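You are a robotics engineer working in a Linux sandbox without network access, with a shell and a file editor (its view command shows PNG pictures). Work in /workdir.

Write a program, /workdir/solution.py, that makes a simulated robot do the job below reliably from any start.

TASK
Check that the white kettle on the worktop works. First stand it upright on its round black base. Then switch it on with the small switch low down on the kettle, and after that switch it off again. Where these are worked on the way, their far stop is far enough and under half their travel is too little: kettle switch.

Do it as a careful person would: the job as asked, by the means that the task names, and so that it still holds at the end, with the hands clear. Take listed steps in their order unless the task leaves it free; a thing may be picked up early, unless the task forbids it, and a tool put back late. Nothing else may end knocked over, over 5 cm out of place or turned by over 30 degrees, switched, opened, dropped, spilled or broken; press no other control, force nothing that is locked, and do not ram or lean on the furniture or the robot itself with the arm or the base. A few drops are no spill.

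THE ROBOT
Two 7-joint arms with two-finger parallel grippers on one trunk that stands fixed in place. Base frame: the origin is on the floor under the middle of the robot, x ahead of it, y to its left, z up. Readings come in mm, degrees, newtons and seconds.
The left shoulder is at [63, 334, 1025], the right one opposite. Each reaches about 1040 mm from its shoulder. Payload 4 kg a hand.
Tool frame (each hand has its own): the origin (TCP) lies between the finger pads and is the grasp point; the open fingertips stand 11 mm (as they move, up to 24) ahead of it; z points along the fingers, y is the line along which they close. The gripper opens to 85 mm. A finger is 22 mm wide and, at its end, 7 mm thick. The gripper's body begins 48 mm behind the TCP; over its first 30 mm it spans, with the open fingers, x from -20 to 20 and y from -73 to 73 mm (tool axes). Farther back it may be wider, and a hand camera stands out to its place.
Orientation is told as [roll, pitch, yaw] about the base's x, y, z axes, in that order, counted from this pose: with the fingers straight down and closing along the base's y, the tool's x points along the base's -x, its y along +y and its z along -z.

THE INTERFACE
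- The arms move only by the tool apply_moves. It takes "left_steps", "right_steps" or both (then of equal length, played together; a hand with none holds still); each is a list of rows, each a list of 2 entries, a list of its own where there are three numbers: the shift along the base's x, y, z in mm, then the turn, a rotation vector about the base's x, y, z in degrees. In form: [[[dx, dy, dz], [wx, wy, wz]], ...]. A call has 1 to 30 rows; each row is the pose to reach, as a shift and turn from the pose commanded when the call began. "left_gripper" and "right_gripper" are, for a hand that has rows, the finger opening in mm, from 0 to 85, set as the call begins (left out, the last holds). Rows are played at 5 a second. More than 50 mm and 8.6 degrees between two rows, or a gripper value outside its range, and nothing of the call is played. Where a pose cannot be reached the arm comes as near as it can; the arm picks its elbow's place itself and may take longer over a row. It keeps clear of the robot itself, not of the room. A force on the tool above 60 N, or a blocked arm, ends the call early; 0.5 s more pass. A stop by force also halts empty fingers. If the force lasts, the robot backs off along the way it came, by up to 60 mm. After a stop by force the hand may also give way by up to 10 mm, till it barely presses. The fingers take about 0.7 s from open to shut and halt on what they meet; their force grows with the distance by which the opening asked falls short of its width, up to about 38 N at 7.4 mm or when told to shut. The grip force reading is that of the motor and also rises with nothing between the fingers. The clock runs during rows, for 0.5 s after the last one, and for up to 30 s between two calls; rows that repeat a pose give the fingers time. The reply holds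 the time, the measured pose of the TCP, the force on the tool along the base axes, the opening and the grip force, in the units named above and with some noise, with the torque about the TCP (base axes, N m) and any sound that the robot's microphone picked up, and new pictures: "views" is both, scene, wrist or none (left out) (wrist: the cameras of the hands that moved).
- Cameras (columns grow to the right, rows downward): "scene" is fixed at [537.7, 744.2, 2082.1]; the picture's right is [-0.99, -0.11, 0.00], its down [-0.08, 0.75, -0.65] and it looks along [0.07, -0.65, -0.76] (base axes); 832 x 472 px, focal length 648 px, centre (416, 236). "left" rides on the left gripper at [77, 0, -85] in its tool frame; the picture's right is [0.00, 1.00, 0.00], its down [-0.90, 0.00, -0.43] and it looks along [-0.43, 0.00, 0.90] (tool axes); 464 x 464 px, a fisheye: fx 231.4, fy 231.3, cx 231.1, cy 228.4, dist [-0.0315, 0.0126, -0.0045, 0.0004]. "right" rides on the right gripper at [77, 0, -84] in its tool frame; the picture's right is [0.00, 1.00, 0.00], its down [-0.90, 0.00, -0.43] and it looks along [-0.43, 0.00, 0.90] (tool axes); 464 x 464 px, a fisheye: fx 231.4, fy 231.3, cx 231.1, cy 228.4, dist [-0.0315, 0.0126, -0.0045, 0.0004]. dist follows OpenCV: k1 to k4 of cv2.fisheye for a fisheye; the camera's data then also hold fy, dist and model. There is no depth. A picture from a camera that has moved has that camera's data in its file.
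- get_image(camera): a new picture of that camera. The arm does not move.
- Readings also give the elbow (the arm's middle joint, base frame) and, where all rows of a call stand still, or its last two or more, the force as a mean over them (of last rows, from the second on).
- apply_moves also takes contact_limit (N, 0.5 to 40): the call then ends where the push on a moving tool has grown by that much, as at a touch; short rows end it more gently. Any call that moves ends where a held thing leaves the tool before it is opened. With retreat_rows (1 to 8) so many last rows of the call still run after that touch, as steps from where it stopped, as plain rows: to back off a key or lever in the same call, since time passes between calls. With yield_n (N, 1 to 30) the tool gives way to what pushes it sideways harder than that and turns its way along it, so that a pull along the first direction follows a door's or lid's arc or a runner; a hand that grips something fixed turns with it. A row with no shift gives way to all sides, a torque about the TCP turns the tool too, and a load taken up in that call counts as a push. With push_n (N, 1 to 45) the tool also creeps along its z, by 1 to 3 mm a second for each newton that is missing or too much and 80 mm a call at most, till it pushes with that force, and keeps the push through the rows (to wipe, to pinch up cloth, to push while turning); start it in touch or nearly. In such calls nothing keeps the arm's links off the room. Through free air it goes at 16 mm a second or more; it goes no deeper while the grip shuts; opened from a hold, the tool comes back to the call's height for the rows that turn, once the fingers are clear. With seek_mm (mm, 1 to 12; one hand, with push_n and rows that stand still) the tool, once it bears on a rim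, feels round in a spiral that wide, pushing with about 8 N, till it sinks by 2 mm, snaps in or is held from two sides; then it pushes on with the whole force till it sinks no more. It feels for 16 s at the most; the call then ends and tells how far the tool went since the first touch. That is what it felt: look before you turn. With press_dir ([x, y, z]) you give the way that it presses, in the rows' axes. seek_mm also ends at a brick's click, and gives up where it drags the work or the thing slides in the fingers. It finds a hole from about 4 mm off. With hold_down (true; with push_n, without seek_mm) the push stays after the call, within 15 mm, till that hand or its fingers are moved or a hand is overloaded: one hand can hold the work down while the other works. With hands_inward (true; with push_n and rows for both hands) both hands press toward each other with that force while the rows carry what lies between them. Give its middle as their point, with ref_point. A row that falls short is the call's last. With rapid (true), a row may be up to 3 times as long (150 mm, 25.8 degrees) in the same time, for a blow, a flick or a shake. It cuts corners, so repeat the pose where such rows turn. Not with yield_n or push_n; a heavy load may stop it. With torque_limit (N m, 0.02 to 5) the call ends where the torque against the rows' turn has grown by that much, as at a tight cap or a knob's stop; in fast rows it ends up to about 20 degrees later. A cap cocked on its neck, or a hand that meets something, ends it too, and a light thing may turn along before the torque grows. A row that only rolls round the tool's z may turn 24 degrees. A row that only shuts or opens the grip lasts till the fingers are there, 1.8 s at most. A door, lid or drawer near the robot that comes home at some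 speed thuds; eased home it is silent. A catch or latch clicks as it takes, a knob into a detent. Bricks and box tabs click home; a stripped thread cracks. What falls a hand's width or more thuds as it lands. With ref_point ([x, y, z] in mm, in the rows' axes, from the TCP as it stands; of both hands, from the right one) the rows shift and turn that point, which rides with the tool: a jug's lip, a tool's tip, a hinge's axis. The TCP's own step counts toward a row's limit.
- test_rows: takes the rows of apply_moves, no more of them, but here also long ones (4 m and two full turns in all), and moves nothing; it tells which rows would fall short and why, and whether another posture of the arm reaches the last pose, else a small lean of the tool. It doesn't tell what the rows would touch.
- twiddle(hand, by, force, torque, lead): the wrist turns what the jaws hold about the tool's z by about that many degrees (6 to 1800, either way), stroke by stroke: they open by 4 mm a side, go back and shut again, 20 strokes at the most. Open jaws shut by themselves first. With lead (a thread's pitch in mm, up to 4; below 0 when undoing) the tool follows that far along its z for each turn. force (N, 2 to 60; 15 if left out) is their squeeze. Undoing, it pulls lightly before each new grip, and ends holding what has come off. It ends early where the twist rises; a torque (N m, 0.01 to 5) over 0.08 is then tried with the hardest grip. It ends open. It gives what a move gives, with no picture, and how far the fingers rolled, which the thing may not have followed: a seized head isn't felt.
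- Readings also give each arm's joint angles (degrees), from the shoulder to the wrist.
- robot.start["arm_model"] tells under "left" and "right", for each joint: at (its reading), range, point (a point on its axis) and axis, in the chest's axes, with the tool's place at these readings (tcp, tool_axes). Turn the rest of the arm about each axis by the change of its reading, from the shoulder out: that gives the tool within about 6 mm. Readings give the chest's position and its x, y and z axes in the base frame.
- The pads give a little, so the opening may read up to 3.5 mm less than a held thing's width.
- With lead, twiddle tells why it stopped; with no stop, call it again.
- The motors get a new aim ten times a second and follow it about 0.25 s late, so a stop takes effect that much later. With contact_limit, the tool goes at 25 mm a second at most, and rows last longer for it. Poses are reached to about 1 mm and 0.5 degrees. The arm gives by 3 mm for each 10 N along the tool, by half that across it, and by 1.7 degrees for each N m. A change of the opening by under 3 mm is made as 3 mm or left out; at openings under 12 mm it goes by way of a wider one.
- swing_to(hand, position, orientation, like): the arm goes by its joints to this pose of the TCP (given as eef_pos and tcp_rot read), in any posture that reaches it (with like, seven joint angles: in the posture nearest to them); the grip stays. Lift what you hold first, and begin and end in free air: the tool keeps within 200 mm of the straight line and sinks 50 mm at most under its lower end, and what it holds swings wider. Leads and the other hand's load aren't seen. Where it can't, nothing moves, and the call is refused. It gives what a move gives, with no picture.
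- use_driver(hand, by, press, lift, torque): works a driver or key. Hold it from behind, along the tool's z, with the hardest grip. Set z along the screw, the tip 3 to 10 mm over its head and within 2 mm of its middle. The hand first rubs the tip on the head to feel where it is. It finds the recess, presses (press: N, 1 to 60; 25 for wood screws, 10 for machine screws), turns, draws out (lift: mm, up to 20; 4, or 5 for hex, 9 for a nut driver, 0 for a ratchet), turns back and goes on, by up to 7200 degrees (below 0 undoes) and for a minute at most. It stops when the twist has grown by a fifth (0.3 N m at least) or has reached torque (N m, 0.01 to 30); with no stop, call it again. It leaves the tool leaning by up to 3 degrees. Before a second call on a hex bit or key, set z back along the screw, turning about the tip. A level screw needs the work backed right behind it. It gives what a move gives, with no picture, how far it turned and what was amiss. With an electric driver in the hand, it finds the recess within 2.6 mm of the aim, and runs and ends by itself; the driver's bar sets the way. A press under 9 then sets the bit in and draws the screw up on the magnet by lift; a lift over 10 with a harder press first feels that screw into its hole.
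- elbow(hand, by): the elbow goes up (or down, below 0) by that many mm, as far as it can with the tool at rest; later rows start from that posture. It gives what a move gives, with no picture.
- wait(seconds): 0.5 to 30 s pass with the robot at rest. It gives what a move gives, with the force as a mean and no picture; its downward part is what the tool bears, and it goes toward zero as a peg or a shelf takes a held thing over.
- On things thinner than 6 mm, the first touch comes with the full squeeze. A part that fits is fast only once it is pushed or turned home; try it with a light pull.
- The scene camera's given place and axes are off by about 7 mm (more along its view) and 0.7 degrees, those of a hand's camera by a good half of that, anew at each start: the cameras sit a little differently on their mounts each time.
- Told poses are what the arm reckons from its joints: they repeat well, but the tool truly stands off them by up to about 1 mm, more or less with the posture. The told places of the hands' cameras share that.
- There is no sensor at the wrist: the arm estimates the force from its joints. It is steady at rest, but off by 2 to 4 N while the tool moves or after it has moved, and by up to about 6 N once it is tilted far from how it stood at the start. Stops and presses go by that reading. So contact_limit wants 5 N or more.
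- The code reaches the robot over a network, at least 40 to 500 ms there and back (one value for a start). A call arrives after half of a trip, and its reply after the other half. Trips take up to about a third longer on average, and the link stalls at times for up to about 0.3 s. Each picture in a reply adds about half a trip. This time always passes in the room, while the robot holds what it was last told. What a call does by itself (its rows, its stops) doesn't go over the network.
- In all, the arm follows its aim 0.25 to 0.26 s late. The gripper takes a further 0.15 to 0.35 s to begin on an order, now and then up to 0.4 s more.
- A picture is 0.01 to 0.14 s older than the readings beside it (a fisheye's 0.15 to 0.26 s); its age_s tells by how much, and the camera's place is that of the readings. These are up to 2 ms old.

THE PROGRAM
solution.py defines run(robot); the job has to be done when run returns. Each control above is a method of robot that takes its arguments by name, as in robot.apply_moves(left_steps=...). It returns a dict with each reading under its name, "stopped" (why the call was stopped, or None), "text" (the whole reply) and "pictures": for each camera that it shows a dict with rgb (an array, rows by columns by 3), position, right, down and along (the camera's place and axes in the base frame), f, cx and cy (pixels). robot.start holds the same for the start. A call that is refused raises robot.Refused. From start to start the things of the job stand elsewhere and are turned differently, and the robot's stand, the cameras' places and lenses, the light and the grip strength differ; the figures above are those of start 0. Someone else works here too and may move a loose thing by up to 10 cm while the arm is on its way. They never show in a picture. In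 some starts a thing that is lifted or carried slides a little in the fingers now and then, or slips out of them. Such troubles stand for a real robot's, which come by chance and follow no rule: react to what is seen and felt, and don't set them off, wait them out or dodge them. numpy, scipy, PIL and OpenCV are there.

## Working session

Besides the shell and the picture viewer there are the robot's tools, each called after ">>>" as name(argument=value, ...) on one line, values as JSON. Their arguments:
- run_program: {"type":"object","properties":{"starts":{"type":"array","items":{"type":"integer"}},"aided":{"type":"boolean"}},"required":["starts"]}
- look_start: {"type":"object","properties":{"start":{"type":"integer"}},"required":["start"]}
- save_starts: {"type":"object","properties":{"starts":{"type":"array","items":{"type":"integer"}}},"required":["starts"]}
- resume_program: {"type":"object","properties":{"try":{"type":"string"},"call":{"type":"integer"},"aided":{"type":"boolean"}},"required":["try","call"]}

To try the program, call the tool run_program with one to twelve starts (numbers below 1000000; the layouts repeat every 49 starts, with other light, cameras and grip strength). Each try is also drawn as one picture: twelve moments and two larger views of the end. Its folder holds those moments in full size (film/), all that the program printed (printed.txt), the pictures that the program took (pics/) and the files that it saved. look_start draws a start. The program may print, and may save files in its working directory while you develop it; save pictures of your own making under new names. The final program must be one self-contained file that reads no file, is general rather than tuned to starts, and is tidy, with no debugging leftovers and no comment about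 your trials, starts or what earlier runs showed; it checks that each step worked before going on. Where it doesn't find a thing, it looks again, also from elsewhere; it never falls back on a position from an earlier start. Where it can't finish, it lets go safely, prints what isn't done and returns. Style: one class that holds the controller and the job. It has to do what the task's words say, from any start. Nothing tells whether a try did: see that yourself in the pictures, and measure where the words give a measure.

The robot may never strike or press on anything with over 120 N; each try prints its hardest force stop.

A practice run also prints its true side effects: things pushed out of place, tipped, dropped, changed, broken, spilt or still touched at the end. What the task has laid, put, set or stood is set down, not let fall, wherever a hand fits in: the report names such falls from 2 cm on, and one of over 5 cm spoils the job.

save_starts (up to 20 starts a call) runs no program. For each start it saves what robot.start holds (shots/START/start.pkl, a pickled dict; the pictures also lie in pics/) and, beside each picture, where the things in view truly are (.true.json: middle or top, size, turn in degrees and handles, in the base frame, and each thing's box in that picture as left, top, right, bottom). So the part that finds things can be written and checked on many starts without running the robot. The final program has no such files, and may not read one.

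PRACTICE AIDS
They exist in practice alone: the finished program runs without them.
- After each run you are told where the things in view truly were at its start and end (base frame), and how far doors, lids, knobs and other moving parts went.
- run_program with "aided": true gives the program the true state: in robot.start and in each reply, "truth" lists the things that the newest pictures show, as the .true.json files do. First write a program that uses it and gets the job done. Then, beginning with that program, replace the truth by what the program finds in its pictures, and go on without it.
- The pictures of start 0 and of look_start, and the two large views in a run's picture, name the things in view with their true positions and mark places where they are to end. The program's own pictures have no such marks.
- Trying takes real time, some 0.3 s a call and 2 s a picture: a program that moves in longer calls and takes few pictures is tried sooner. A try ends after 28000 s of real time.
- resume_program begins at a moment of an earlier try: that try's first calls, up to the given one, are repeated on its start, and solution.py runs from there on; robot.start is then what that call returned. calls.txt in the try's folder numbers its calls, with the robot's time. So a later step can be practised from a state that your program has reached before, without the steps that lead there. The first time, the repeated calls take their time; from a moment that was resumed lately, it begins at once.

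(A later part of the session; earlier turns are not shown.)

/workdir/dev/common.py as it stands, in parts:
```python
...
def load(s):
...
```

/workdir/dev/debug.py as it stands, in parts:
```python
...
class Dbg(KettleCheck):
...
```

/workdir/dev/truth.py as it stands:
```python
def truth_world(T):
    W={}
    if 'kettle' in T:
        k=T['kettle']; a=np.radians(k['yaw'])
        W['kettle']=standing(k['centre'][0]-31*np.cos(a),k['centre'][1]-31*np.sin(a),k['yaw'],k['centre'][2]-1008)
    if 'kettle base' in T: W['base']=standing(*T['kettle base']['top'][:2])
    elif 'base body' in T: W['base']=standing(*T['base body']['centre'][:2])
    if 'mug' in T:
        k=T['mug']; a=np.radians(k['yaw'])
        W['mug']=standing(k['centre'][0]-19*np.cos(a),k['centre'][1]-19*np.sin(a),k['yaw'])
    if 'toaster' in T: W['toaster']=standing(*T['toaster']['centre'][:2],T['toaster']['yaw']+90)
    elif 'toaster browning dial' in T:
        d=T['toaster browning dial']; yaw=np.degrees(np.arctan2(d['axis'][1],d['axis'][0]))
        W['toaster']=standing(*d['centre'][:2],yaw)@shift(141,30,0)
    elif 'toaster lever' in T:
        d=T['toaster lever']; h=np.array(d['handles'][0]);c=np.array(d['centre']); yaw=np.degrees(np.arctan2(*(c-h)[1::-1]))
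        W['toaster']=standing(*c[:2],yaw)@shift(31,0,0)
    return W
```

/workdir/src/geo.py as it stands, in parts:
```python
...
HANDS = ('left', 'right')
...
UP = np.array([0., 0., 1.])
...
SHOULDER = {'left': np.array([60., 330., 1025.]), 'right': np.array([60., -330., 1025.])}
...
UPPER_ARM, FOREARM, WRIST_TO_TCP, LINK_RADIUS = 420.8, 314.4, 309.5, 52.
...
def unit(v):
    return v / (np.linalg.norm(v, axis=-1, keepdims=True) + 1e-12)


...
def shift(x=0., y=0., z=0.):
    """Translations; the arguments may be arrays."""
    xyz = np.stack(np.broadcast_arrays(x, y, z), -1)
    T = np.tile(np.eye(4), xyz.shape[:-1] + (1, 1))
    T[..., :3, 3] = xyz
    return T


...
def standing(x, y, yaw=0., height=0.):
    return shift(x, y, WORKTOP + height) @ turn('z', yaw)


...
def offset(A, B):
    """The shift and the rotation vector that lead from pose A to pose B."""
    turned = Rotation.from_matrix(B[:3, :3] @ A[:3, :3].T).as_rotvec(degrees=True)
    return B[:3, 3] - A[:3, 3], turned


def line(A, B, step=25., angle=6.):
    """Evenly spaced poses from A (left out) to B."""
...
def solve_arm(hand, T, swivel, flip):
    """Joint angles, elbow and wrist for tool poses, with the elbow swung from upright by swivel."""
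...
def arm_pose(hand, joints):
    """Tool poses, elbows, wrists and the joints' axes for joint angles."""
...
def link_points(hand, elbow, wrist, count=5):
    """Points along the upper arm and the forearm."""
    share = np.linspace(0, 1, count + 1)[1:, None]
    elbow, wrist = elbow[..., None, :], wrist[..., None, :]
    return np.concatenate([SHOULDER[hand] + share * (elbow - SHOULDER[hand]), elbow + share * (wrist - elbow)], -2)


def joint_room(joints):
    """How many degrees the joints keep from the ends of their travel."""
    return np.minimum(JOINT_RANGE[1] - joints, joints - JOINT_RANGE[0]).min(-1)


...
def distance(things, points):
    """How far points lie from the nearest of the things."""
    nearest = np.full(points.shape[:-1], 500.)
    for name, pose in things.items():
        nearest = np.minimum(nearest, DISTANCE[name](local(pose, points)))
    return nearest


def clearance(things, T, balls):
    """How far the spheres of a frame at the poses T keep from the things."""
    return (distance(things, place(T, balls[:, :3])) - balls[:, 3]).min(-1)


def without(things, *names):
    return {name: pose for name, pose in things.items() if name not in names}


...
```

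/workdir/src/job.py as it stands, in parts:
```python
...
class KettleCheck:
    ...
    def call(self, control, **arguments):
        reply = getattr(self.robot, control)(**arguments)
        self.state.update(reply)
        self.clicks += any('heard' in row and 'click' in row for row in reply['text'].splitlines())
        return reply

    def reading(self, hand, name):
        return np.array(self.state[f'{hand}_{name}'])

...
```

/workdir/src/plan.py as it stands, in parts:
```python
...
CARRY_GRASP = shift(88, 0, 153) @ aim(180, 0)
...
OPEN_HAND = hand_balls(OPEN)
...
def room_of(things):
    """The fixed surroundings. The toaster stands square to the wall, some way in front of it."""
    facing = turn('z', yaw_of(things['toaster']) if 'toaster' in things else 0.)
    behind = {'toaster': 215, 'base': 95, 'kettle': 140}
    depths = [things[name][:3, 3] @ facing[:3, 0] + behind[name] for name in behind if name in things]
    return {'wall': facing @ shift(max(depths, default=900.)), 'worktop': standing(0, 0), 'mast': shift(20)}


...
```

```bash
cd /workdir; cat > dev/torque.py <<'E'
exec(open('/workdir/dev/vt.py').read())
np.set_printoptions(suppress=True,precision=1,linewidth=200)
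def torques(hand,q,kettle=13.5,grip=1.0):
    q=np.array(q,float); T,e,w,ax=arm_pose(hand,q); s=SHOULDER[hand]; z=T[:3,2]
    u=unit(e-s); f=unit(w-e)
    M=[(1.1636,s+99.6*u,2),(1.1636,s+328.3*u,3),(.9302,e+75.5*f,4),(.6781,e+272.3*f,5),(.6781,w+45.5*z,6),(.5,w+135.7*z,7),(grip,w+220*z,7),(kettle/9.81,w+(309.5+83)*z,7)]
    piv=[s,s,s,e,w,w,w]
    return np.array([sum(ax[j]@np.cross(p-piv[j],-UP)*m*9.81e-3 for m,p,n in M if n>j) for j in range(7)])
if __name__=='__main__':
  for tag,h,q in [('ok','left',[26,47,-33,96,-47,-80,46]),('ok','left',[55,46,1,86,-72,-71,44]),('ok','left',[69,51,-2,74,-89,-90,55]),('ok','right',[7,46,-8,88,54,-54,-32]),
    ('sag','left',[23,58,-27,70,-50,-74,56]),('sag','left',[58,57,1,65,-80,-74,57]),('sag','left',[45,48,3,84,-56,-55,37]),('sag','right',[20,60,-5,59,31,-34,-24]),
    ('12/9 ?','left',[26,38,11,102,-22,-50,8]),('12/4','left',[34,35,6,105,-40,-57,21]),('12/4 ?','left',[28,37,9,102,-38,-53,19]),('12/2','left',[-5,52,0,71,82,-82,-57]),('12/2 ?','left',[8,30,0,117,30,-59,-17]),('12/2 ok','left',[44,51,25,106,-60,-83,14])]:
    print(tag,torques(h,q))
E
python3 dev/torque.py; for r in 013_start8 014_start9; do echo $r; cat runs/$r/printed.txt | cut -c1-150; cut -c1-120 runs/$r/log.txt; done
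```

```text
ok [ 0.  33.2  2.4 13.  -6.   5.8 -0. ]
ok [ 0.  32.4 -5.6 13.7 -5.6  6.   0. ]
ok [ 0.  31.7 -6.2 11.1 -6.9  4.8  0. ]
ok [ 0.  34.2  5.8 16.   3.6  7.2 -0. ]
sag [ 0.  38.6  0.3 14.7 -6.7  4.7 -0. ]
sag [ 0.  36.  -6.9 14.1 -6.7  4.7 -0. ]
sag [ 0.  35.4 -4.9 16.2 -4.1  6.8  0. ]
sag [ 0.  42.4  3.3 19.8  1.8  7.8 -0. ]
12/9 ? [ 0.  32.2 -3.8 16.7 -0.9  8.4  0. ]
12/4 [ 0.  30.3 -3.7 15.7 -2.6  7.8  0. ]
12/4 ? [ 0.  31.2 -4.3 16.2 -2.2  8.  -0. ]
12/2 [ 0.  33.5  6.5 12.9  6.9  4.7  0. ]
12/2 ? [ 0.  28.   1.8 14.9  2.   8.1  0. ]
12/2 ok [  0.   27.1 -10.1   9.5  -1.6   7.6   0. ]
013_start8
pre [ 600.7 -175.1 1089.3] dip 0.3 F [1.6, 0.2, 3.2] M [-0.44, 0.38, 0.13] g 50.0 0.2 | [612.0, -80.0, 1008.0] -96.0 t 0 910.0 [615.0, -52.0, 1109.0] 
at [ 606.1 -136.6 1063.1] dip -0.1 F [0.5, 0.0, 2.3] M [-0.26, 0.36, -0.03] g 50.0 0.1 | [612.0, -80.0, 1008.0] -96.0 t 0 910.0 [615.0, -52.0, 1109.0]
grip [ 605.9 -136.8 1063.4] dip -0.1 F [0.9, 0.4, 2.3] M [-0.18, 0.46, 0.29] g 22.8 15.0 | [612.0, -80.0, 1008.0] -96.0 t 0 910.0 [616.0, -52.0, 1109.
lift20 [ 606.1 -137.4 1082.2] dip 0.6 F [0.8, -0.5, -13.1] M [-1.0, 0.52, 0.14] g 22.8 14.9 | [613.0, -81.0, 1025.0] -96.0 t 1 925.0 [616.0, -52.0, 11
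lift40 [ 606.3 -137.3 1102.6] dip 0.0 F [0.0, -0.8, -14.0] M [-1.01, 0.45, -0.17] g 22.8 14.6 | [613.0, -81.0, 1045.0] -96.0 t 1 945.0 [616.0, -52.0, 
wait [ 606.4 -137.4 1102.4] dip 0.0 F [-0.1, -0.8, -13.8] M [-1.01, 0.46, -0.18] g 22.8 15.1 | [613.0, -81.0, 1045.0] -96.0 t 1 945.0 [616.0, -52.0, 1
go [ 666.3  -57.5 1103.2] dip 0.0 F [1.3, -2.2, -12.1] M [-1.28, 0.46, 0.07] g 22.8 15.1 | [673.0, -1.0, 1046.0] -96.0 t 1 946.0 [676.0, 28.0, 1146.0]
wait [ 666.4  -57.5 1103.3] dip 0.0 F [1.3, -2.2, -12.2] M [-1.25, 0.46, 0.07] g 22.8 15.4 | [673.0, -1.0, 1046.0] -96.0 t 1 946.0 [676.0, 28.0, 1146.
back [ 606.6 -137.4 1103.2] dip 0.0 F [0.3, 0.2, -11.7] M [-1.26, 0.43, -0.04] g 22.8 15.1 | [613.0, -81.0, 1046.0] -96.0 t 1 946.0 [616.0, -52.0, 114
wait [ 606.6 -137.3 1103.5] dip -0.0 F [0.2, 0.2, -11.6] M [-1.29, 0.45, -0.04] g 22.8 15.2 | [613.0, -81.0, 1046.0] -96.0 t 1 946.0 [616.0, -52.0, 11
go [ 666.5  -56.6 1103.5] dip 0.0 F [-1.1, -0.2, -14.3] M [-0.82, 0.46, -0.27] g 22.8 15.0 | [673.0, -1.0, 1046.0] -96.0 t 1 946.0 [677.0, 29.0, 1146.
back [ 606.  -137.  1103.4] dip 0.0 F [0.9, 0.4, -10.7] M [-1.28, 0.42, -0.02] g 22.8 15.1 | [613.0, -80.0, 1046.0] -96.0 t 1 946.0 [616.0, -51.0, 114
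down [ 606.5 -136.6 1064.1] dip -1.0 F [0.6, -0.4, -6.6] M [-0.91, 0.43, 0.06] g 22.8 15.4 | [613.0, -79.0, 1008.0] -96.0 t 0 910.0 [617.0, -52.0, 110
open [ 607.  -136.7 1063.7] dip -0.0 F [1.7, -0.3, 2.0] M [-0.12, 0.38, 0.17] g 49.6 0.1 | [612.0, -80.0, 1008.0] -97.0 t 0 910.0 [616.0, -52.0, 1109.
  38.8   apply r 3 [ 606 -137 1063] F [0.5, 0.0, 2.3] g 50.0 q [-28  53 -26  89 108 -78 -44]  right joints allow a turn 
  40.9   apply r 3 [ 606 -137 1063] F [0.9, 0.4, 2.3] g 22.8 q [-28  53 -26  89 108 -78 -44]  right joints allow a turn 
  43.2   apply r 3 [ 606 -137 1082] F [0.8, -0.5, -13.1] g 22.8 q [-28  50 -26  88 108 -78 -47]  right joints allow a tu
  44.9   apply r 3 [ 606 -137 1103] F [0.0, -0.8, -14.0] g 22.8 q [-28  49 -27  88 107 -79 -49]  right joints allow a tu
  47.2   wait r 0 [ 606 -137 1102] F [-0.1, -0.8, -13.8] g 22.8 q [-28  49 -27  88 107 -79 -49]  
  50.3   apply r 7 [ 666  -58 1103] F [1.3, -2.2, -12.1] g 22.8 q [-18  54 -27  76 104 -73 -54]  right joints allow a tu
  52.2   wait r 0 [ 666  -58 1103] F [1.3, -2.2, -12.2] g 22.8 q [-18  54 -27  76 104 -73 -54]  
  55.3   apply r 7 [ 607 -137 1103] F [0.3, 0.2, -11.7] g 22.8 q [-28  49 -26  88 107 -80 -49]  right joints allow a tur
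  57.2   wait r 0 [ 607 -137 1104] F [0.2, 0.2, -11.6] g 22.8 q [-28  48 -26  88 107 -80 -49]  
  59.7   apply r 7 [ 666  -57 1104] F [-1.1, -0.2, -14.3] g 22.8 q [-17  54 -27  76 104 -73 -54]  right joints allow a t
  62.0   apply r 7 [ 606 -137 1103] F [0.9, 0.4, -10.7] g 22.8 q [-28  48 -26  88 107 -79 -49]  right joints allow a tur
  66.6   apply r 20 [ 606 -137 1064] F [0.6, -0.4, -6.6] g 22.8 q [-28  53 -26  89 107 -79 -44]  right joints allow a tu
  69.9   apply r 3 [ 607 -137 1064] F [1.7, -0.3, 2.0] g 49.6 q [-27  53 -25  88 108 -79 -44]  right joints allow a turn
014_start9
pre [ 523.3  -26.1 1088.7] dip -0.2 F [-1.5, -1.5, 2.4] M [0.21, 0.39, 0.45] g 50.6 0.1 ('|', [622.0, -32.0, 1008.0], 177.0, 't', 0, 910.0) 
at [ 565.4  -28.  1062.5] dip -0.0 F [-2.1, -4.4, 1.6] M [0.26, 0.28, 0.85] g 50.6 0.1  
grip [ 565.2  -28.6 1062.8] dip -0.0 F [-2.0, -4.2, 1.9] M [0.0, 0.34, 0.73] g 22.7 32.8  
lift40 [ 564.8  -28.9 1101. ] dip 0.9 F [-2.4, -2.6, -11.4] M [0.2, 1.19, 0.4] g 22.7 32.9 ('|', [621.0, -33.0, 1043.0], 177.0, 't', 2, 941.0) 
 wait [ 565.2  -29.4 1100.2] dip -0.0 F [-0.4, -4.1, -13.0] M [0.09, 0.98, 0.85] g 22.7 33.0  
go [ 693.6   76.6 1078.1] dip 4.0 F [-1.6, -2.4, -11.8] M [0.19, 0.96, 0.55] g 22.7 33.1  
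 wait [ 693.6   75.9 1078. ] dip 3.9 F [-1.4, -2.6, -11.8] M [0.16, 0.99, 0.54] g 22.7 32.9  
 wait [ 693.6   76.  1078. ] dip 3.9 F [-1.4, -2.5, -11.5] M [0.17, 1.04, 0.53] g 22.7 32.7  
go [ 804.2  181.8 1080.2] dip 3.5 F [-2.4, -3.5, -10.7] M [0.27, 0.83, 0.75] g 22.4 32.9 ('|', [855.0, 174.0, 1019.0], 175.0, 't', 6, 908.0) 
 wait [ 804.5  180.6 1080.3] dip 3.2 F [-2.9, -2.6, -10.9] M [0.31, 0.86, 0.73] g 22.4 33.0  
 wait [ 804.5  180.5 1080.5] dip 3.3 F [-2.0, -3.0, -10.8] M [0.24, 0.98, 0.74] g 22.4 32.8  
back [ 564.6  -29.4 1102.7] dip -0.0 F [-1.2, -2.3, -13.2] M [0.29, 0.97, 0.55] g 22.4 33.3  
 wait [ 564.6  -29.1 1102.6] dip -0.0 F [-1.4, -1.8, -13.3] M [0.32, 0.88, 0.49] g 22.4 33.6  
go [ 694.3   76.3 1080.6] dip 2.7 F [-1.1, -1.8, -10.7] M [0.38, 1.03, 0.52] g 22.4 33.1  
 wait [ 694.1   76.  1080.6] dip 2.7 F [-1.2, -1.7, -10.4] M [0.36, 1.14, 0.52] g 22.4 33.2  
go slow [ 803.6  181.1 1082.3] dip 3.5 F [-2.1, -3.8, -11.0] M [0.27, 0.94, 0.64] g 22.4 33.9 ('|', [854.0, 175.0, 1020.0], 175.0, 't', 7, 909.0) 
 wait [ 803.6  180.7 1082.2] dip 3.4 F [-1.9, -3.5, -11.4] M [0.3, 0.93, 0.65] g 22.4 33.3  
down8 [ 804.2  179.9 1080.2] dip 2.6 F [-3.6, -1.8, -11.1] M [0.32, 0.89, 0.37] g 22.4 33.2  
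 wait [ 804.3  180.3 1079.9] dip 2.5 F [-3.6, -2.2, -11.5] M [0.31, 0.89, 0.39] g 22.4 32.8  
x2 [ 806.6  180.8 1080.3] dip 2.6 F [-2.7, -2.5, -12.0] M [0.28, 0.78, 0.52] g 22.4 33.8  
y2 [ 806.4  182.  1079.9] dip 2.6 F [-1.0, -3.3, -11.3] M [0.31, 0.9, 0.47] g 22.4 33.0  
z2 [ 806.7  182.5 1080.2] dip 2.7 F [-0.5, -3.5, -11.2] M [0.31, 0.97, 0.54] g 22.4 33.4  
-2 [ 804.6  181.  1079.9] dip 2.5 F [-1.0, -3.5, -10.0] M [0.52, 1.23, 0.79] g 22.4 33.7 ('|', [857.0, 176.0, 1019.0], 175.0, 't', 6, 909.0) 
  49.9   apply l 3 [ 565  -28 1062] F [-2.1, -4.4, 1.6] g 50.6 q [ 61  39   1 117 -59 -77  20]  left joints allow a turn
  52.0   apply l 3 [ 565  -29 1063] F [-2.0, -4.2, 1.9] g 22.7 q [ 61  39   1 117 -59 -77  20]  left joints allow a turn
  53.8   apply l 5 [ 565  -29 1101] F [-2.4, -2.6, -11.4] g 22.7 q [ 61  33   1 116 -61 -72  26]  left joints allow a tu
  56.2   wait r 0 [ 470 -290 1290] F [2.1, -0.4, -0.6] g 85.1 q [-24  -2   4  84 -49  87  76]  
  59.9   apply l 14 [ 694   77 1078] F [-1.6, -2.4, -11.8] g 22.7 q [ 40  35   7 115 -36 -58  14]  left joints allow a t
  61.8   wait r 0 [ 470 -290 1290] F [2.9, 0.0, 0.6] g 85.1 q [-24  -2   4  84 -49  87  76]  
  63.6   wait r 0 [ 470 -290 1290] F [2.9, 0.2, 0.6] g 85.1 q [-24  -2   4  84 -49  87  76]  
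  66.9   apply l 12 [ 804  182 1080] F [-2.4, -3.5, -10.7] g 22.4 q [ 23  39  10 104 -16 -49   3]  left joints allow a t
  69.3   wait r 0 [ 470 -290 1290] F [3.0, 0.1, 0.6] g 85.1 q [-24  -2   4  84 -49  87  76]  
  71.2   wait r 0 [ 470 -290 1290] F [3.0, 0.1, 0.5] g 85.1 q [-24  -2   4  84 -49  87  76]  
  76.8   apply l 20 [ 565  -29 1103] F [-1.2, -2.3, -13.2] g 22.4 q [ 60  34   0 116 -60 -74  26]  left joints allow a t
  78.7   wait r 0 [ 470 -290 1290] F [2.1, -0.6, 0.3] g 85.1 q [-24  -2   4  84 -49  87  76]  
  82.3   apply l 14 [ 694   76 1081] F [-1.1, -1.8, -10.7] g 22.4 q [ 41  35   8 115 -36 -60  13]  left joints allow a t
  84.2   wait r 0 [ 470 -290 1290] F [1.4, -0.4, 0.1] g 85.1 q [-24  -2   4  84 -49  87  76]  
  91.0   apply l 12 [ 804  181 1082] F [-2.1, -3.8, -11.0] g 22.4 q [ 24  39  10 104 -16 -49   3]  left joints allow a t
  93.5   wait r 0 [ 470 -290 1290] F [1.9, 0.0, -0.6] g 85.1 q [-24  -2   4  84 -49  87  76]  
  94.7   apply l 2 [ 804  180 1080] F [-3.6, -1.8, -11.1] g 22.4 q [ 24  40  10 104 -16 -51   3]  left joints allow a tu
  96.6   wait r 0 [ 470 -290 1290] F [2.0, -0.1, -0.6] g 85.1 q [-24  -2   4  84 -49  87  76]  
  97.6   apply l 1 [ 807  181 1080] F [-2.7, -2.5, -12.0] g 22.4 q [ 24  40  10 104 -16 -50   3]  left joints allow a tu
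  98.7   apply l 1 [ 806  182 1080] F [-1.0, -3.3, -11.3] g 22.4 q [ 23  40  10 104 -15 -51   2]  left joints allow a tu
  99.8   apply l 1 [ 807  182 1080] F [-0.5, -3.5, -11.2] g 22.4 q [ 23  40  10 104 -15 -50   2]  left joints allow a tu
 100.8   apply l 1 [ 805  181 1080] F [-1.0, -3.5, -10.0] g 22.4 q [ 24  40  10 104 -16 -51   3]  left joints allow a tu
```

```bash
cd /workdir; cat > /tmp/a.py <<'E'
exec(open('/workdir/dev/vt.py').read()); exec(compile(open('/workdir/src/plan.py').read(),'plan.py','exec'))
np.set_printoptions(suppress=True,precision=1,linewidth=200)
Ws=pickle.load(open('/workdir/dev/worlds.pkl','rb'))
def torques(hand,q):
    T,e,w,ax=arm_pose(hand,q); s=SHOULDER[hand]; z=T[...,:3,2]
    u=unit(e-s); f=unit(w-e)
    M=[(1.1636,s+99.6*u,2),(1.1636,s+328.3*u,3),(.9302,e+75.5*f,4),(.6781,e+272.3*f,5),(.6781,w+45.5*z,6),(.5,w+135.7*z,7),(1.,w+220*z,7),(13.5/9.81,w+(309.5+83)*z,7)]
    piv=[s,s,s,e,w,w,w]
    return np.stack([sum((ax[...,j,:]*np.cross(p-piv[j],-UP)).sum(-1)*m*9.81e-3 for m,p,n in M if n>j) for j in range(7)],-1)
SW=np.array([(s,f) for s in range(-110,111,10) for f in (1,-1)])
for s in range(49):
    W=dict(Ws[s]); W.update(room_of(W)); o=[]
    for hand in HANDS:
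        best=[]
        for y in range(60,310,10):
            K=standing(*W['base'][:2,3],y,30); T=K@CARRY_GRASP
            J=solve_arm(hand,T[None],SW[:,:1],SW[:,1:])[0]
            tool,e,w,ax=arm_pose(hand,J); tq=abs(torques(hand,J))
            links=distance(without(W,'kettle','base'),link_points(hand,e,w)[...,2:,:]).min(1)-LINK_RADIUS
            ok=(joint_room(J)>4)&(links>10)&(tq[:,4:6].max(1)<7.7)&(clearance(without(W,'kettle'),T,OPEN_HAND)>7)
            if ok.any():
                i=np.argmin(tq[:,1]+99*~ok); best.append((tq[i,1],y,SW[i,0]))
        best.sort(); o.append(f"{hand[0]} d{np.linalg.norm(W['base'][:2,3]-SHOULDER[hand][:2]):4.0f} "+(' '.join(f"{t:.1f}@{y}/{sw}" for t,y,sw in best[:1])+f" n<34:{sum(t<34 for t,_,_ in best)}" if best else '-'))
    print(s,W['base'][:2,3],' | '.join(o))
E
python3 /tmp/a.py
```

```text
Traceback (most recent call last):
  File "/tmp/a.py", line 17, in <module>
    J=solve_arm(hand,T[None],SW[:,:1],SW[:,1:])[0]
      ~~~~~~~~~^^^^^^^^^^^^^^^^^^^^^^^^^^^^^^^^
  File "src/geo.py", line 154, in solve_arm
    joints = np.concatenate([
ValueError: all the input arrays must have same number of dimensions, but the array at index 0 has 2 dimension(s) and the array at index 2 has 3 dimension(s)
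```

```bash
cd /workdir; sed -i 's/SW\[:,:1\],SW\[:,1:\])/SW[:,:1],SW[:,1])/' /tmp/a.py; python3 /tmp/a.py
```

```text
0 [965. 116.] l d 930 32.0@180/80 n<34:6 | r d1009 37.9@220/80 n<34:0
1 [881. 202.] l d 831 25.4@190/80 n<34:11 | r d 978 35.5@200/-80 n<34:0
2 [788. 312.] l d 728 19.3@200/70 n<34:13 | r d 971 35.0@210/-80 n<34:0
3 [948.  93.] l d 919 31.2@150/-80 n<34:7 | r d 984 36.0@220/80 n<34:0
4 [877. 229.] l d 823 25.0@190/70 n<34:11 | r d 990 36.5@200/-80 n<34:0
5 [956. 131.] l d 918 31.2@150/-80 n<34:7 | r d1008 37.8@220/80 n<34:0
6 [ 876. -105.] l d 925 31.7@170/80 n<34:7 | r d 846 26.5@180/-80 n<34:7
7 [904.  51.] l d 889 29.2@180/80 n<34:9 | r d 926 31.7@220/80 n<34:5
8 [856. -42.] l d 879 28.5@170/80 n<34:8 | r d 846 26.4@180/-80 n<34:7
9 [894. 185.] l d 847 26.4@190/80 n<34:11 | r d 980 35.7@200/-80 n<34:0
10 [890.  54.] l d 875 28.2@180/80 n<34:9 | r d 915 30.9@190/-80 n<34:5
11 [962. 124.] l d 925 31.7@150/-80 n<34:7 | r d1010 38.0@220/80 n<34:0
12 [921.  44.] l d 907 30.5@180/80 n<34:7 | r d 939 32.6@190/-80 n<34:5
13 [889.  53.] l d 874 28.2@180/80 n<34:9 | r d 913 30.8@220/80 n<34:6
14 [658. 789.] l d 754 20.7@240/70 n<34:11 | r d1269 -
15 [905. 189.] l d 857 27.1@190/80 n<34:9 | r d 992 36.6@200/-80 n<34:0
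16 [851. 163.] l d 808 24.0@150/-70 n<34:11 | r d 932 32.2@200/-80 n<34:6
17 [978. -95.] l d1012 38.2@170/80 n<34:0 | r d 948 33.3@180/-80 n<34:3
18 [936. 244.] l d 880 28.6@190/80 n<34:9 | r d1047 41.0@220/80 n<34:0
19 [804. 244.] l d 749 20.5@150/-70 n<34:12 | r d 940 32.7@230/80 n<34:5
20 [876.  52.] l d 862 27.4@180/80 n<34:9 | r d 901 30.0@190/-80 n<34:6
21 [898.  51.] l d 883 28.8@180/80 n<34:9 | r d 921 31.3@220/80 n<34:6
22 [928. 211.] l d 876 28.3@190/80 n<34:9 | r d1023 39.0@200/-80 n<34:0
23 [990. -76.] l d1015 38.4@170/80 n<34:0 | r d 964 34.5@210/80 n<34:0
24 [887. 201.] l d 837 25.8@190/80 n<34:11 | r d 983 35.9@200/-80 n<34:0
25 [961.  72.] l d 937 32.5@150/-80 n<34:6 | r d 987 36.2@190/-80 n<34:0
26 [837. 249.] l d 781 22.4@150/-70 n<34:12 | r d 969 34.8@230/80 n<34:0
27 [898. 173.] l d 853 26.8@150/-80 n<34:10 | r d 977 35.5@200/-80 n<34:0
28 [925. 196.] l d 875 28.3@190/80 n<34:9 | r d1012 38.2@200/-80 n<34:0
29 [948. 151.] l d 906 30.4@150/-80 n<34:7 | r d1010 38.0@220/80 n<34:0
30 [928. 336.] l d 868 27.8@200/80 n<34:9 | r d1094 44.8@210/-80 n<34:0
31 [895. 372.] l d 836 25.7@200/80 n<34:11 | r d1091 44.7@230/80 n<34:0
32 [960.  -5.] l d 960 34.3@170/80 n<34:0 | r d 957 34.0@210/80 n<34:0
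33 [946.  17.] l d 940 32.8@150/-80 n<34:5 | r d 952 33.6@190/-80 n<34:3
34 [1004.  -44.] l d1015 38.4@170/80 n<34:0 | r d 986 36.3@180/-80 n<34:0
35 [918. 132.] l d 881 28.6@150/-80 n<34:9 | r d 974 35.3@220/80 n<34:0
36 [ 941. -114.] l d 987 36.2@140/-80 n<34:0 | r d 907 30.4@180/-80 n<34:5
37 [868. 198.] l d 819 24.6@190/80 n<34:11 | r d 965 34.6@200/-80 n<34:0
38 [959. 237.] l d 904 30.2@190/80 n<34:8 | r d1063 42.2@220/80 n<34:0
39 [944. 191.] l d 895 29.6@190/80 n<34:9 | r d1026 39.2@200/-80 n<34:0
40 [827. -19.] l d 843 26.2@140/-80 n<34:10 | r d 828 25.2@220/80 n<34:8
41 [849. 194.] l d 801 23.5@190/70 n<34:11 | r d 947 33.2@200/-80 n<34:5
42 [957. 167.] l d 912 30.8@150/-80 n<34:7 | r d1025 39.2@220/80 n<34:0
43 [853. 227.] l d 800 23.5@150/-70 n<34:4 | r d 969 -
44 [847. 238.] l d 792 23.1@150/-70 n<34:12 | r d 971 35.0@230/80 n<34:0
45 [834. -26.] l d 852 26.8@140/-80 n<34:10 | r d 832 25.5@180/-80 n<34:7
46 [864.  23.] l d 861 27.3@140/-80 n<34:9 | r d 878 28.5@220/80 n<34:8
47 [793. 311.] l d 733 19.6@200/70 n<34:13 | r d 974 35.2@210/-80 n<34:0
48 [982. 140.] l d 941 32.9@180/80 n<34:5 | r d1035 40.0@200/-80 n<34:0
```

```bash
cd /workdir; cat > dev/exp9.py <<'E'
def torques(hand,q,grip=1.55):
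    T,e,w,ax=arm_pose(hand,q); s=SHOULDER[hand]; z=T[...,:3,2]
    u=unit(e-s); f=unit(w-e)
    M=[(1.1636,s+99.6*u,2),(1.1636,s+328.3*u,3),(.9302,e+75.5*f,4),(.6781,e+272.3*f,5),(.6781,w+45.5*z,6),(.5,w+135.7*z,7),(grip,w+220*z,7),(13.5/9.81,w+(309.5+83)*z,7)]
    piv=[s,s,s,e,w,w,w]
    return np.stack([sum((ax[...,j,:]*np.cross(p-piv[j],-UP)).sum(-1)*m*9.81e-3 for m,p,n in M if n>j) for j in range(7)],-1)
def swivel_of(h,q):
    T,e,w,_=arm_pose(h,q); along=unit(w-SHOULDER[h]); up=unit(UP-along[2]*along); o=e-SHOULDER[h]
    return np.degrees(np.arctan2(o@np.cross(along,up),o@up))
def run(robot):
    np.set_printoptions(suppress=True,precision=1,linewidth=200)
    d=Dbg(robot); h='left'; cmd=[d.tool(h)]
    def rep(tag):
        T=d.tool(h); q=d.reading(h,'joint angles'); m,w=offset(cmd[0],T)
        print(f"{d.state['time']:.0f}",tag,T[:3,3].round(),'off',m,'w',w,'Fz',d.state[h+'_wrist_force'][2],'sw %.0f'%swivel_of(h,q),'ez %.0f'%d.reading(h,'elbow')[2],'tq',torques(h,q)[[1,2,4,5]],(d.state['stopped'] or '')[:30])
        return m[2]
    def go(T,step=16.):
        P=line(cmd[0],T,step)
        d.call('apply_moves',left_steps=[np.array(offset(cmd[0],p)).tolist() for p in P]); cmd[0]=T
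    def hold(x,y,yaw,z=130): return standing(x,y,yaw,z)@CARRY_GRASP
    def el(by):
        o=d.call('elbow',hand=h,by=by); rep(f'elbow {by}'); print('    ',[l for l in o['text'].split('\n') if not l.startswith(('left_','right_','time','chest'))])
    def extend(y,yaw,x0):
        go(hold(x0,y,yaw)); rep('from')
        for x in range(x0+10,1000,10):
            go(hold(x,y,yaw)); d.call('wait',seconds=0.5)
            if rep('  x')<-5: break
        d.call('wait',seconds=1); rep('wait')
        go(hold(x-120,y,yaw)); rep('back'); return x-120
    go(shift(z=92)@cmd[0]); rep('up')
    go(hold(700,-20,180)); rep('mid')
    extend(-20,180,770)
    go(hold(760,-20,170)); rep('mid')
    el(-40); el(-100); el(-100)
    extend(-20,170,820)
    el(400); el(-20); el(-60)
E
cat src/geo.py src/see.py src/plan.py src/job.py dev/truth.py dev/debug.py dev/exp9.py > solution.py
```

```text
(no output)
```

>>> resume_program(try="015_start6", call=35, aided=true)

```text
start 6: the program ran to its end; ended at 202 s after 51 calls; force stops 0; side effects: kettle is still touched; picture: runs/016_start6/film.png
truly, at the start (base frame, mm): kettle middle [634.0, -116.0, 1008.0], turned -101.0 degrees; kettle base top [876.0, -105.0, 927.0], turned 18.0 degrees; kettle switch middle [535.0, -122.0, 932.0], turned to -0.0 degrees (shut 0.0, open 14.0); kettle lid middle [640.0, -89.0, 1109.0], turned to -0.0 degrees (shut 0.0, open 82.0); mug middle [681.0, 154.0, 957.0], turned 154.0 degrees
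truly, at the end (base frame, mm): kettle middle [739.0, -13.0, 1138.0], turned 171.0 degrees; kettle base top [877.0, -105.0, 927.0], turned 18.0 degrees; kettle switch middle [728.0, 86.0, 1062.0], turned to 0.0 degrees (shut 0.0, open 14.0); kettle lid middle [771.0, -18.0, 1238.0], turned to -0.0 degrees (shut 0.0, open 82.0); mug middle [681.0, 154.0, 957.0], turned 154.0 degrees; kettle base middle [877.0, -105.0, 921.0], turned 108.0 degrees; kettle base cord middle [967.0, -99.0, 961.0]; toaster lever middle [826.0, -356.0, 1036.0], slid to -0.0 (shut 0.0, open 76.0); toaster middle [857.0, -359.0, 1005.0], turned -96.0 degrees; toaster browning dial middle [714.0, -373.0, 948.0], turned to 100.0 degrees (shut 0.0, open 250.0)
truly, parts that move: kettle switch turns from 0 (shut) to 14 (open) degrees: -0 at the start, -0 to -0 on the way, 0 at the end; kettle lid turns from 0 (shut) to 82 (open) degrees: -0 at the start, -0 to -0 on the way, -0 at the end; toaster browning dial turns from 0 (shut) to 250 (open) degrees: 100 at the start, 100 to 100 on the way, 100 at the end; toaster lever slides from 0 (shut) to 76 (open) mm: -0 at the start, -0 to -0 on the way, -0 at the end; top pantry unit drawer slides from 0 (shut) to 475 (open) mm: 0 at the start, 0 to 0 on the way, 0 at the end
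 sw 2 ez 1348 tq [38.4 -4.6 -5.2  6.6] 
152   x [ 794.  -20. 1188.] off [ 2.   0.4 -5.4] w [0.4 0.1 0.1] Fz -15.1 sw 2 ez 1343 tq [39.  -4.7 -5.1  6.5] 
154 wait [ 794.  -20. 1186.] off [ 2.3  0.3 -7. ] w [0.5 0.2 0.1] Fz -15.1 sw 2 ez 1342 tq [39.1 -4.7 -5.1  6.5] 
156 back [ 673.  -19. 1194.] off [0.8 0.6 0.5] w [ 0.2 -0.2  0. ] Fz -16.5 sw 1 ez 1386 tq [32.6 -3.9 -5.6  7. ] 
158 mid [ 674.   -4. 1193.] off [ 0.2  0.2 -0.2] w [0.4 0.1 0. ] Fz -15.7 sw 1 ez 1404 tq [31.7 -2.4 -3.7  8.3] 
161 elbow -40 [ 675.   -3. 1193.] off [1.5 1.3 0. ] w [ 0.1  0.2 -0.2] Fz -14.6 sw -7 ez 1402 tq [32.5  0.  -4.6  7.8] 
     []
165 elbow -100 [ 675.   -3. 1193.] off [1.5 1.3 0. ] w [ 0.1  0.2 -0.2] Fz -14.5 sw -7 ez 1402 tq [32.5  0.  -4.6  7.8] 
     []
169 elbow -100 [ 675.   -3. 1193.] off [1.5 1.3 0.1] w [ 0.1  0.2 -0.2] Fz -14.6 sw -7 ez 1402 tq [32.5  0.  -4.6  7.8] 
     []
171 from [ 734.   -4. 1192.] off [ 0.4  0.7 -0.5] w [ 0.   0.  -0.2] Fz -15.9 sw -7 ez 1384 tq [35.6  0.  -4.3  7.8] 
174   x [ 744.   -4. 1192.] off [ 1.2  0.6 -0.5] w [ 0.   0.1 -0.1] Fz -18.3 sw -7 ez 1381 tq [36.1  0.  -4.2  7.7] 
177   x [ 755.   -4. 1193.] off [ 1.4  1.  -0.2] w [ 0.   0.  -0.1] Fz -15.5 sw -7 ez 1377 tq [36.6  0.  -4.2  7.7] 
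180   x [ 764.   -4. 1192.] off [ 1.   0.9 -0.7] w [ 0.   0.1 -0.1] Fz -16.7 sw -7 ez 1374 tq [37.2  0.  -4.1  7.7] 
183   x [ 774.   -4. 1192.] off [ 1.1  1.  -0.6] w [ 0.   0.  -0.1] Fz -16.5 sw -7 ez 1370 tq [37.7  0.  -4.   7.7] 
185   x [ 784.   -4. 1192.] off [ 0.9  0.6 -1.1] w [ 0.   0.1 -0.1] Fz -16.1 sw -7 ez 1366 tq [38.2  0.  -4.   7.7] 
188   x [ 795.   -4. 1191.] off [ 1.3  0.5 -2.3] w [ 0.1  0.2 -0.1] Fz -15.8 sw -7 ez 1362 tq [38.8 -0.  -3.9  7.7] 
191   x [ 817.  -10. 1106.] off [ 13.6  -4.8 -87.4] w [2.5 4.6 0.1] Fz -9.8 sw -7 ez 1327 tq [40.7  0.  -3.7  7.9] 
193 wait [ 816.  -10. 1107.] off [ 13.2  -4.9 -86.3] w [2.5 5.  0.1] Fz -11.8 sw -7 ez 1328 tq [40.6 -0.  -3.7  7.8] 
196 back [ 684.   -4. 1193.] off [1.1 0.8 0. ] w [ 0.   0.1 -0.3] Fz -15.1 sw -7 ez 1399 tq [33.  -0.  -4.5  7.8] 
197 elbow 400 [ 684.   -4. 1194.] off [0.8 1.1 1.4] w [ 0.   0.1 -0.1] Fz -15.3 sw -7 ez 1400 tq [33.  -0.  -4.5  7.8] 
     ['left hand out of reach, approached as far as the arm can: row 1']
200 elbow -20 [ 684.   -3. 1195.] off [1.1 1.3 1.9] w [-0.   0.  -0.2] Fz -14.8 sw -18 ez 1387 tq [32.7  3.7 -5.9  6.8] 
     []
202 elbow -60 [ 685.   -4. 1196.] off [1.3 0.8 2.9] w [-0.  -0.  -0.1] Fz -15.1 sw -41 ez 1337 tq [31.3  9.9 -8.1  4.6] 
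     []
```

```bash
cd /workdir; cat runs/016_start6/printed.txt | head -12 | cut -c1-150; cat > dev/map.py <<'E'
exec(open('/workdir/dev/vt.py').read()); exec(compile(open('/workdir/src/plan.py').read(),'plan.py','exec'))
src=open('/workdir/dev/exp9.py').read(); exec(src[:src.index('def run')])
Ws=pickle.load(open('/workdir/dev/worlds.pkl','rb'))
SW=np.array([(s,f) for s in range(-120,121,10) for f in (1,-1)])
def show(W,hand,xy,yaws=range(100,281,10)):
    print(hand,xy); print('    ',''.join('%4d'%s for s in SW[::2,0]))
    for y in yaws:
        K=standing(*xy,y,35); T=K@CARRY_GRASP
        J=solve_arm(hand,T[None],SW[:,:1],SW[:,1])[0]
        tool,e,w,ax=arm_pose(hand,J); tq=abs(torques(hand,J))
        links=distance(without(W,'kettle','base'),link_points(hand,e,w)[...,2:,:]).min(1)-LINK_RADIUS
        jr=joint_room(J).reshape(-1,2).max(1); hc=clearance(without(W,'kettle'),T,OPEN_HAND)
        row=['   .' if jr[i]<4 else '   l' if links[2*i]<10 else '   w' if tq[2*i,4:6].max()>8.75 else '%4d'%tq[2*i,1] if tq[2*i,1]<38.5 else '   +' for i in range(len(jr))]
        if jr.max()>4: print('%3d%s'%(y,'c' if hc<7 else ' '),''.join(row))
s=int(sys.argv[1]); W=dict(Ws[s]); W.update(room_of(W)); hand=sys.argv[2]
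K,B=W['kettle'][:2,3],W['base'][:2,3]
for f in map(float,sys.argv[3:]): show(W,hand,(K+f*(B-K)).round())
E
python3 dev/map.py 0 left 0 0.5 1
```

```text
113 up [ 557. -115. 1193.] off [ 0.3 -0.7 -0.6] w [-0.1 -0.3  0.1] Fz -15.3 sw -1 ez 1322 tq [34.3 -6.5 -8.8  3.9] 
116 mid [ 613.  -19. 1192.] off [ 1.1  1.3 -1.1] w [ 0.2 -0.2  0.2] Fz -14.6 sw -1 ez 1400 tq [29.9 -3.4 -6.   7. ] 
119 from [ 683.  -20. 1193.] off [ 1.1 -0.2 -0.1] w [ 0.1 -0.1  0.1] Fz -15.5 sw 0 ez 1383 tq [33.3 -3.9 -5.6  6.9] 
123   x [ 693.  -19. 1193.] off [ 1.3  1.1 -0.2] w [ 0.3 -0.2  0. ] Fz -13.8 sw 1 ez 1381 tq [33.7 -4.  -5.6  6.9] 
126   x [ 703.  -19. 1193.] off [ 1.2  0.6 -0.4] w [ 0.3 -0.2  0.1] Fz -12.4 sw 1 ez 1378 tq [34.3 -4.  -5.5  6.9] 
128   x [ 713.  -19. 1193.] off [1.4 0.9 0. ] w [ 0.3 -0.2  0.1] Fz -15.2 sw 1 ez 1375 tq [34.8 -4.1 -5.5  6.9] 
131   x [ 723.  -19. 1192.] off [ 1.3  0.9 -0.7] w [ 0.3 -0.1  0. ] Fz -14.3 sw 1 ez 1371 tq [35.3 -4.2 -5.4  6.8] 
134   x [ 733.  -19. 1192.] off [ 1.2  0.9 -0.8] w [ 0.2 -0.1  0. ] Fz -13.9 sw 1 ez 1368 tq [35.8 -4.2 -5.4  6.8] 
138   x [ 743.  -19. 1192.] off [ 1.   1.  -0.8] w [ 0.2 -0.1  0. ] Fz -15.0 sw 1 ez 1365 tq [36.3 -4.3 -5.3  6.8] 
140   x [ 753.  -19. 1193.] off [ 1.3  1.  -0.4] w [ 0.2 -0.1  0.1] Fz -16.5 sw 2 ez 1361 tq [36.8 -4.4 -5.3  6.7] 
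143   x [ 763.  -19. 1192.] off [ 1.   0.9 -1. ] w [ 0.3 -0.1  0. ] Fz -17.4 sw 2 ez 1357 tq [37.3 -4.5 -5.3  6.7] 
146   x [ 773.  -19. 1192.] off [ 1.1  1.2 -1.1] w [ 0.2 -0.1  0. ] Fz -14.2 sw 2 ez 1353 tq [37.9 -4.5 -5.2  6.6] 
left [ 554. -189.]
     -120-110-100 -90 -80 -70 -60 -50 -40 -30 -20 -10   0  10  20  30  40  50  60  70  80  90 100 110 120
100     .   .   .   .   w   w   w   w   w   w  26  28  30  32  32  32  32  32   .   .   .   .   .   .   .
110     .   .   .   .   .  19  20   w   w   w   w   w   w  30  30  30  30  30  30   .   .   .   .   .   .
120     .   .   .   .   .  20  20  20  21   w   w   w   w   w  29  28  27  27  27   w   .   .   .   .   .
130     .   .   .   .   .  22  22  22  23  24   w   w   w   w   w  26   l   l   l   l   .   .   .   .   .
140     .   .   .   .   .   w  25  25  26  26  28   w   w   w   w   l   l   l   l   l   .   .   .   .   .
150     .   .   .   .   .   w  28  28  28  29  29   w   w   w   l   l   l   l   l   l   .   .   .   .   .
160     .   .   .   .   .   .  30  30  30  31  31  31  29   w   l   l   l   l   l   l   .   .   .   .   .
170     .   .   .   .   .   .   .   .  33  33  33  32  31   l   l   l   l   l   l   l   l   .   .   .   .
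180     .   .   .   .   .   .   .   .  35  35  34  34  33   l   l   l   l   l   l  24  24   .   .   .   .
190     .   .   .   .   .   .   .   .   .  37  36  36  35   l   l   l   l   l   l   l   l   .   .   .   .
200     .   .   .   .   .   .   .   .   .   +   +  38   w   l   l   l   l   l   l   l   l   .   .   .   .
left [760. -36.]
     -120-110-100 -90 -80 -70 -60 -50 -40 -30 -20 -10   0  10  20  30  40  50  60  70  80  90 100 110 120
100     .   .   .   .  32  32  33  33  34  35  36  37   +   +   +   +   +   +   +   .   .   .   .   .   .
110     .   .   .   .  28  28  29  29  30  32  33  35  36  37  38  38  38  38  38   .   .   .   .   .   .
120     .   .   .   .  25   w   w   w  28  29  31  33  34  35  36  36  36  36  35   w   w   .   .   .   .
130     .   .   .   .  24  24  25   w   w   w   w   w  33  34  34  34  33  33   w   w   w   .   .   .   .
140     .   .   .   .  25  25  25  25  26   w   w   w   w   w  33  32  31  31   w   w   w   .   .   .   .
150     .   .   .   .   .  27  27  27  28  29   w   w   w   w   w  30  29  28  28   w   .   .   .   .   .
160     .   .   .   .   .   w  29  29  30  31  32   w   w   w   w   w  27  26  26  25   .   .   .   .   .
170     .   .   .   .   w   w   w  32  32  33  34  34   w   w   w   w   w   l   l   l   l   .   .   .   .
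180     .   .   .   .   w   w   w  34  35  35  35  35  34  32   w   w   l   l   l   l   l   .   .   .   .
190     .   .   .   .   .  37  37  37  37  37  37  36  35  34  32  31  29   l   l   l   l   .   .   .   .
200     .   .   .   .   .   .   +   +   +   +   +  38  37  36  35  33  32   l   l   l   l   .   .   .   .
210     .   .   .   .   .   .   w   w   w   w   w   w   w   w   w   w  36  36  35  35  35   .   .   .   .
left [965. 116.]
     -120-110-100 -90 -80 -70 -60 -50 -40 -30 -20 -10   0  10  20  30  40  50  60  70  80  90 100 110 120
120     .   .   .   .   +   +   +   +   +   +   +   w   w   w   w   w   w   w   w   w   w   .   .   .   .
130     .   .   .   .   +   +   +   +   +   +   +   +   +   +   +   +   w   w   w   w   w   .   .   .   .
140     .   .   .   .  36  36  36  37  38   +   +   +   +   +   +   +   +   w   w   w   w   .   .   .   .
150     .   .   .   .  35  35  35   w   w   w   w   w   +   +   +   +   +   +   +   w   w   .   .   .   .
160     .   .   .   .  35  35  36  36  37   w   w   w   w   w   +   +   +   +  38  37  37   .   .   .   .
170     .   .   .   .  37  37  37  38   +   +   +   w   w   w   w   +  37  37  36  36  35   .   .   .   .
180     .   .   .   .   w   w   +   +   +   +   +   +   w   w   w   w   w  36  35  35  35   .   .   .   .
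190     .   .   .   .   w   w   w   +   +   +   +   +   +   +   +   +   w   w   w   w  35   .   .   .   .
200     .   .   .   .   w   w   w   w   w   +   +   +   +   +   +   +   +   +  38  37  37   .   .   .   .
210     .   .   .   .   w   w   w   w   w   w   w   +   +   +   +   +   +   +   +   +   +   .   .   .   .
```

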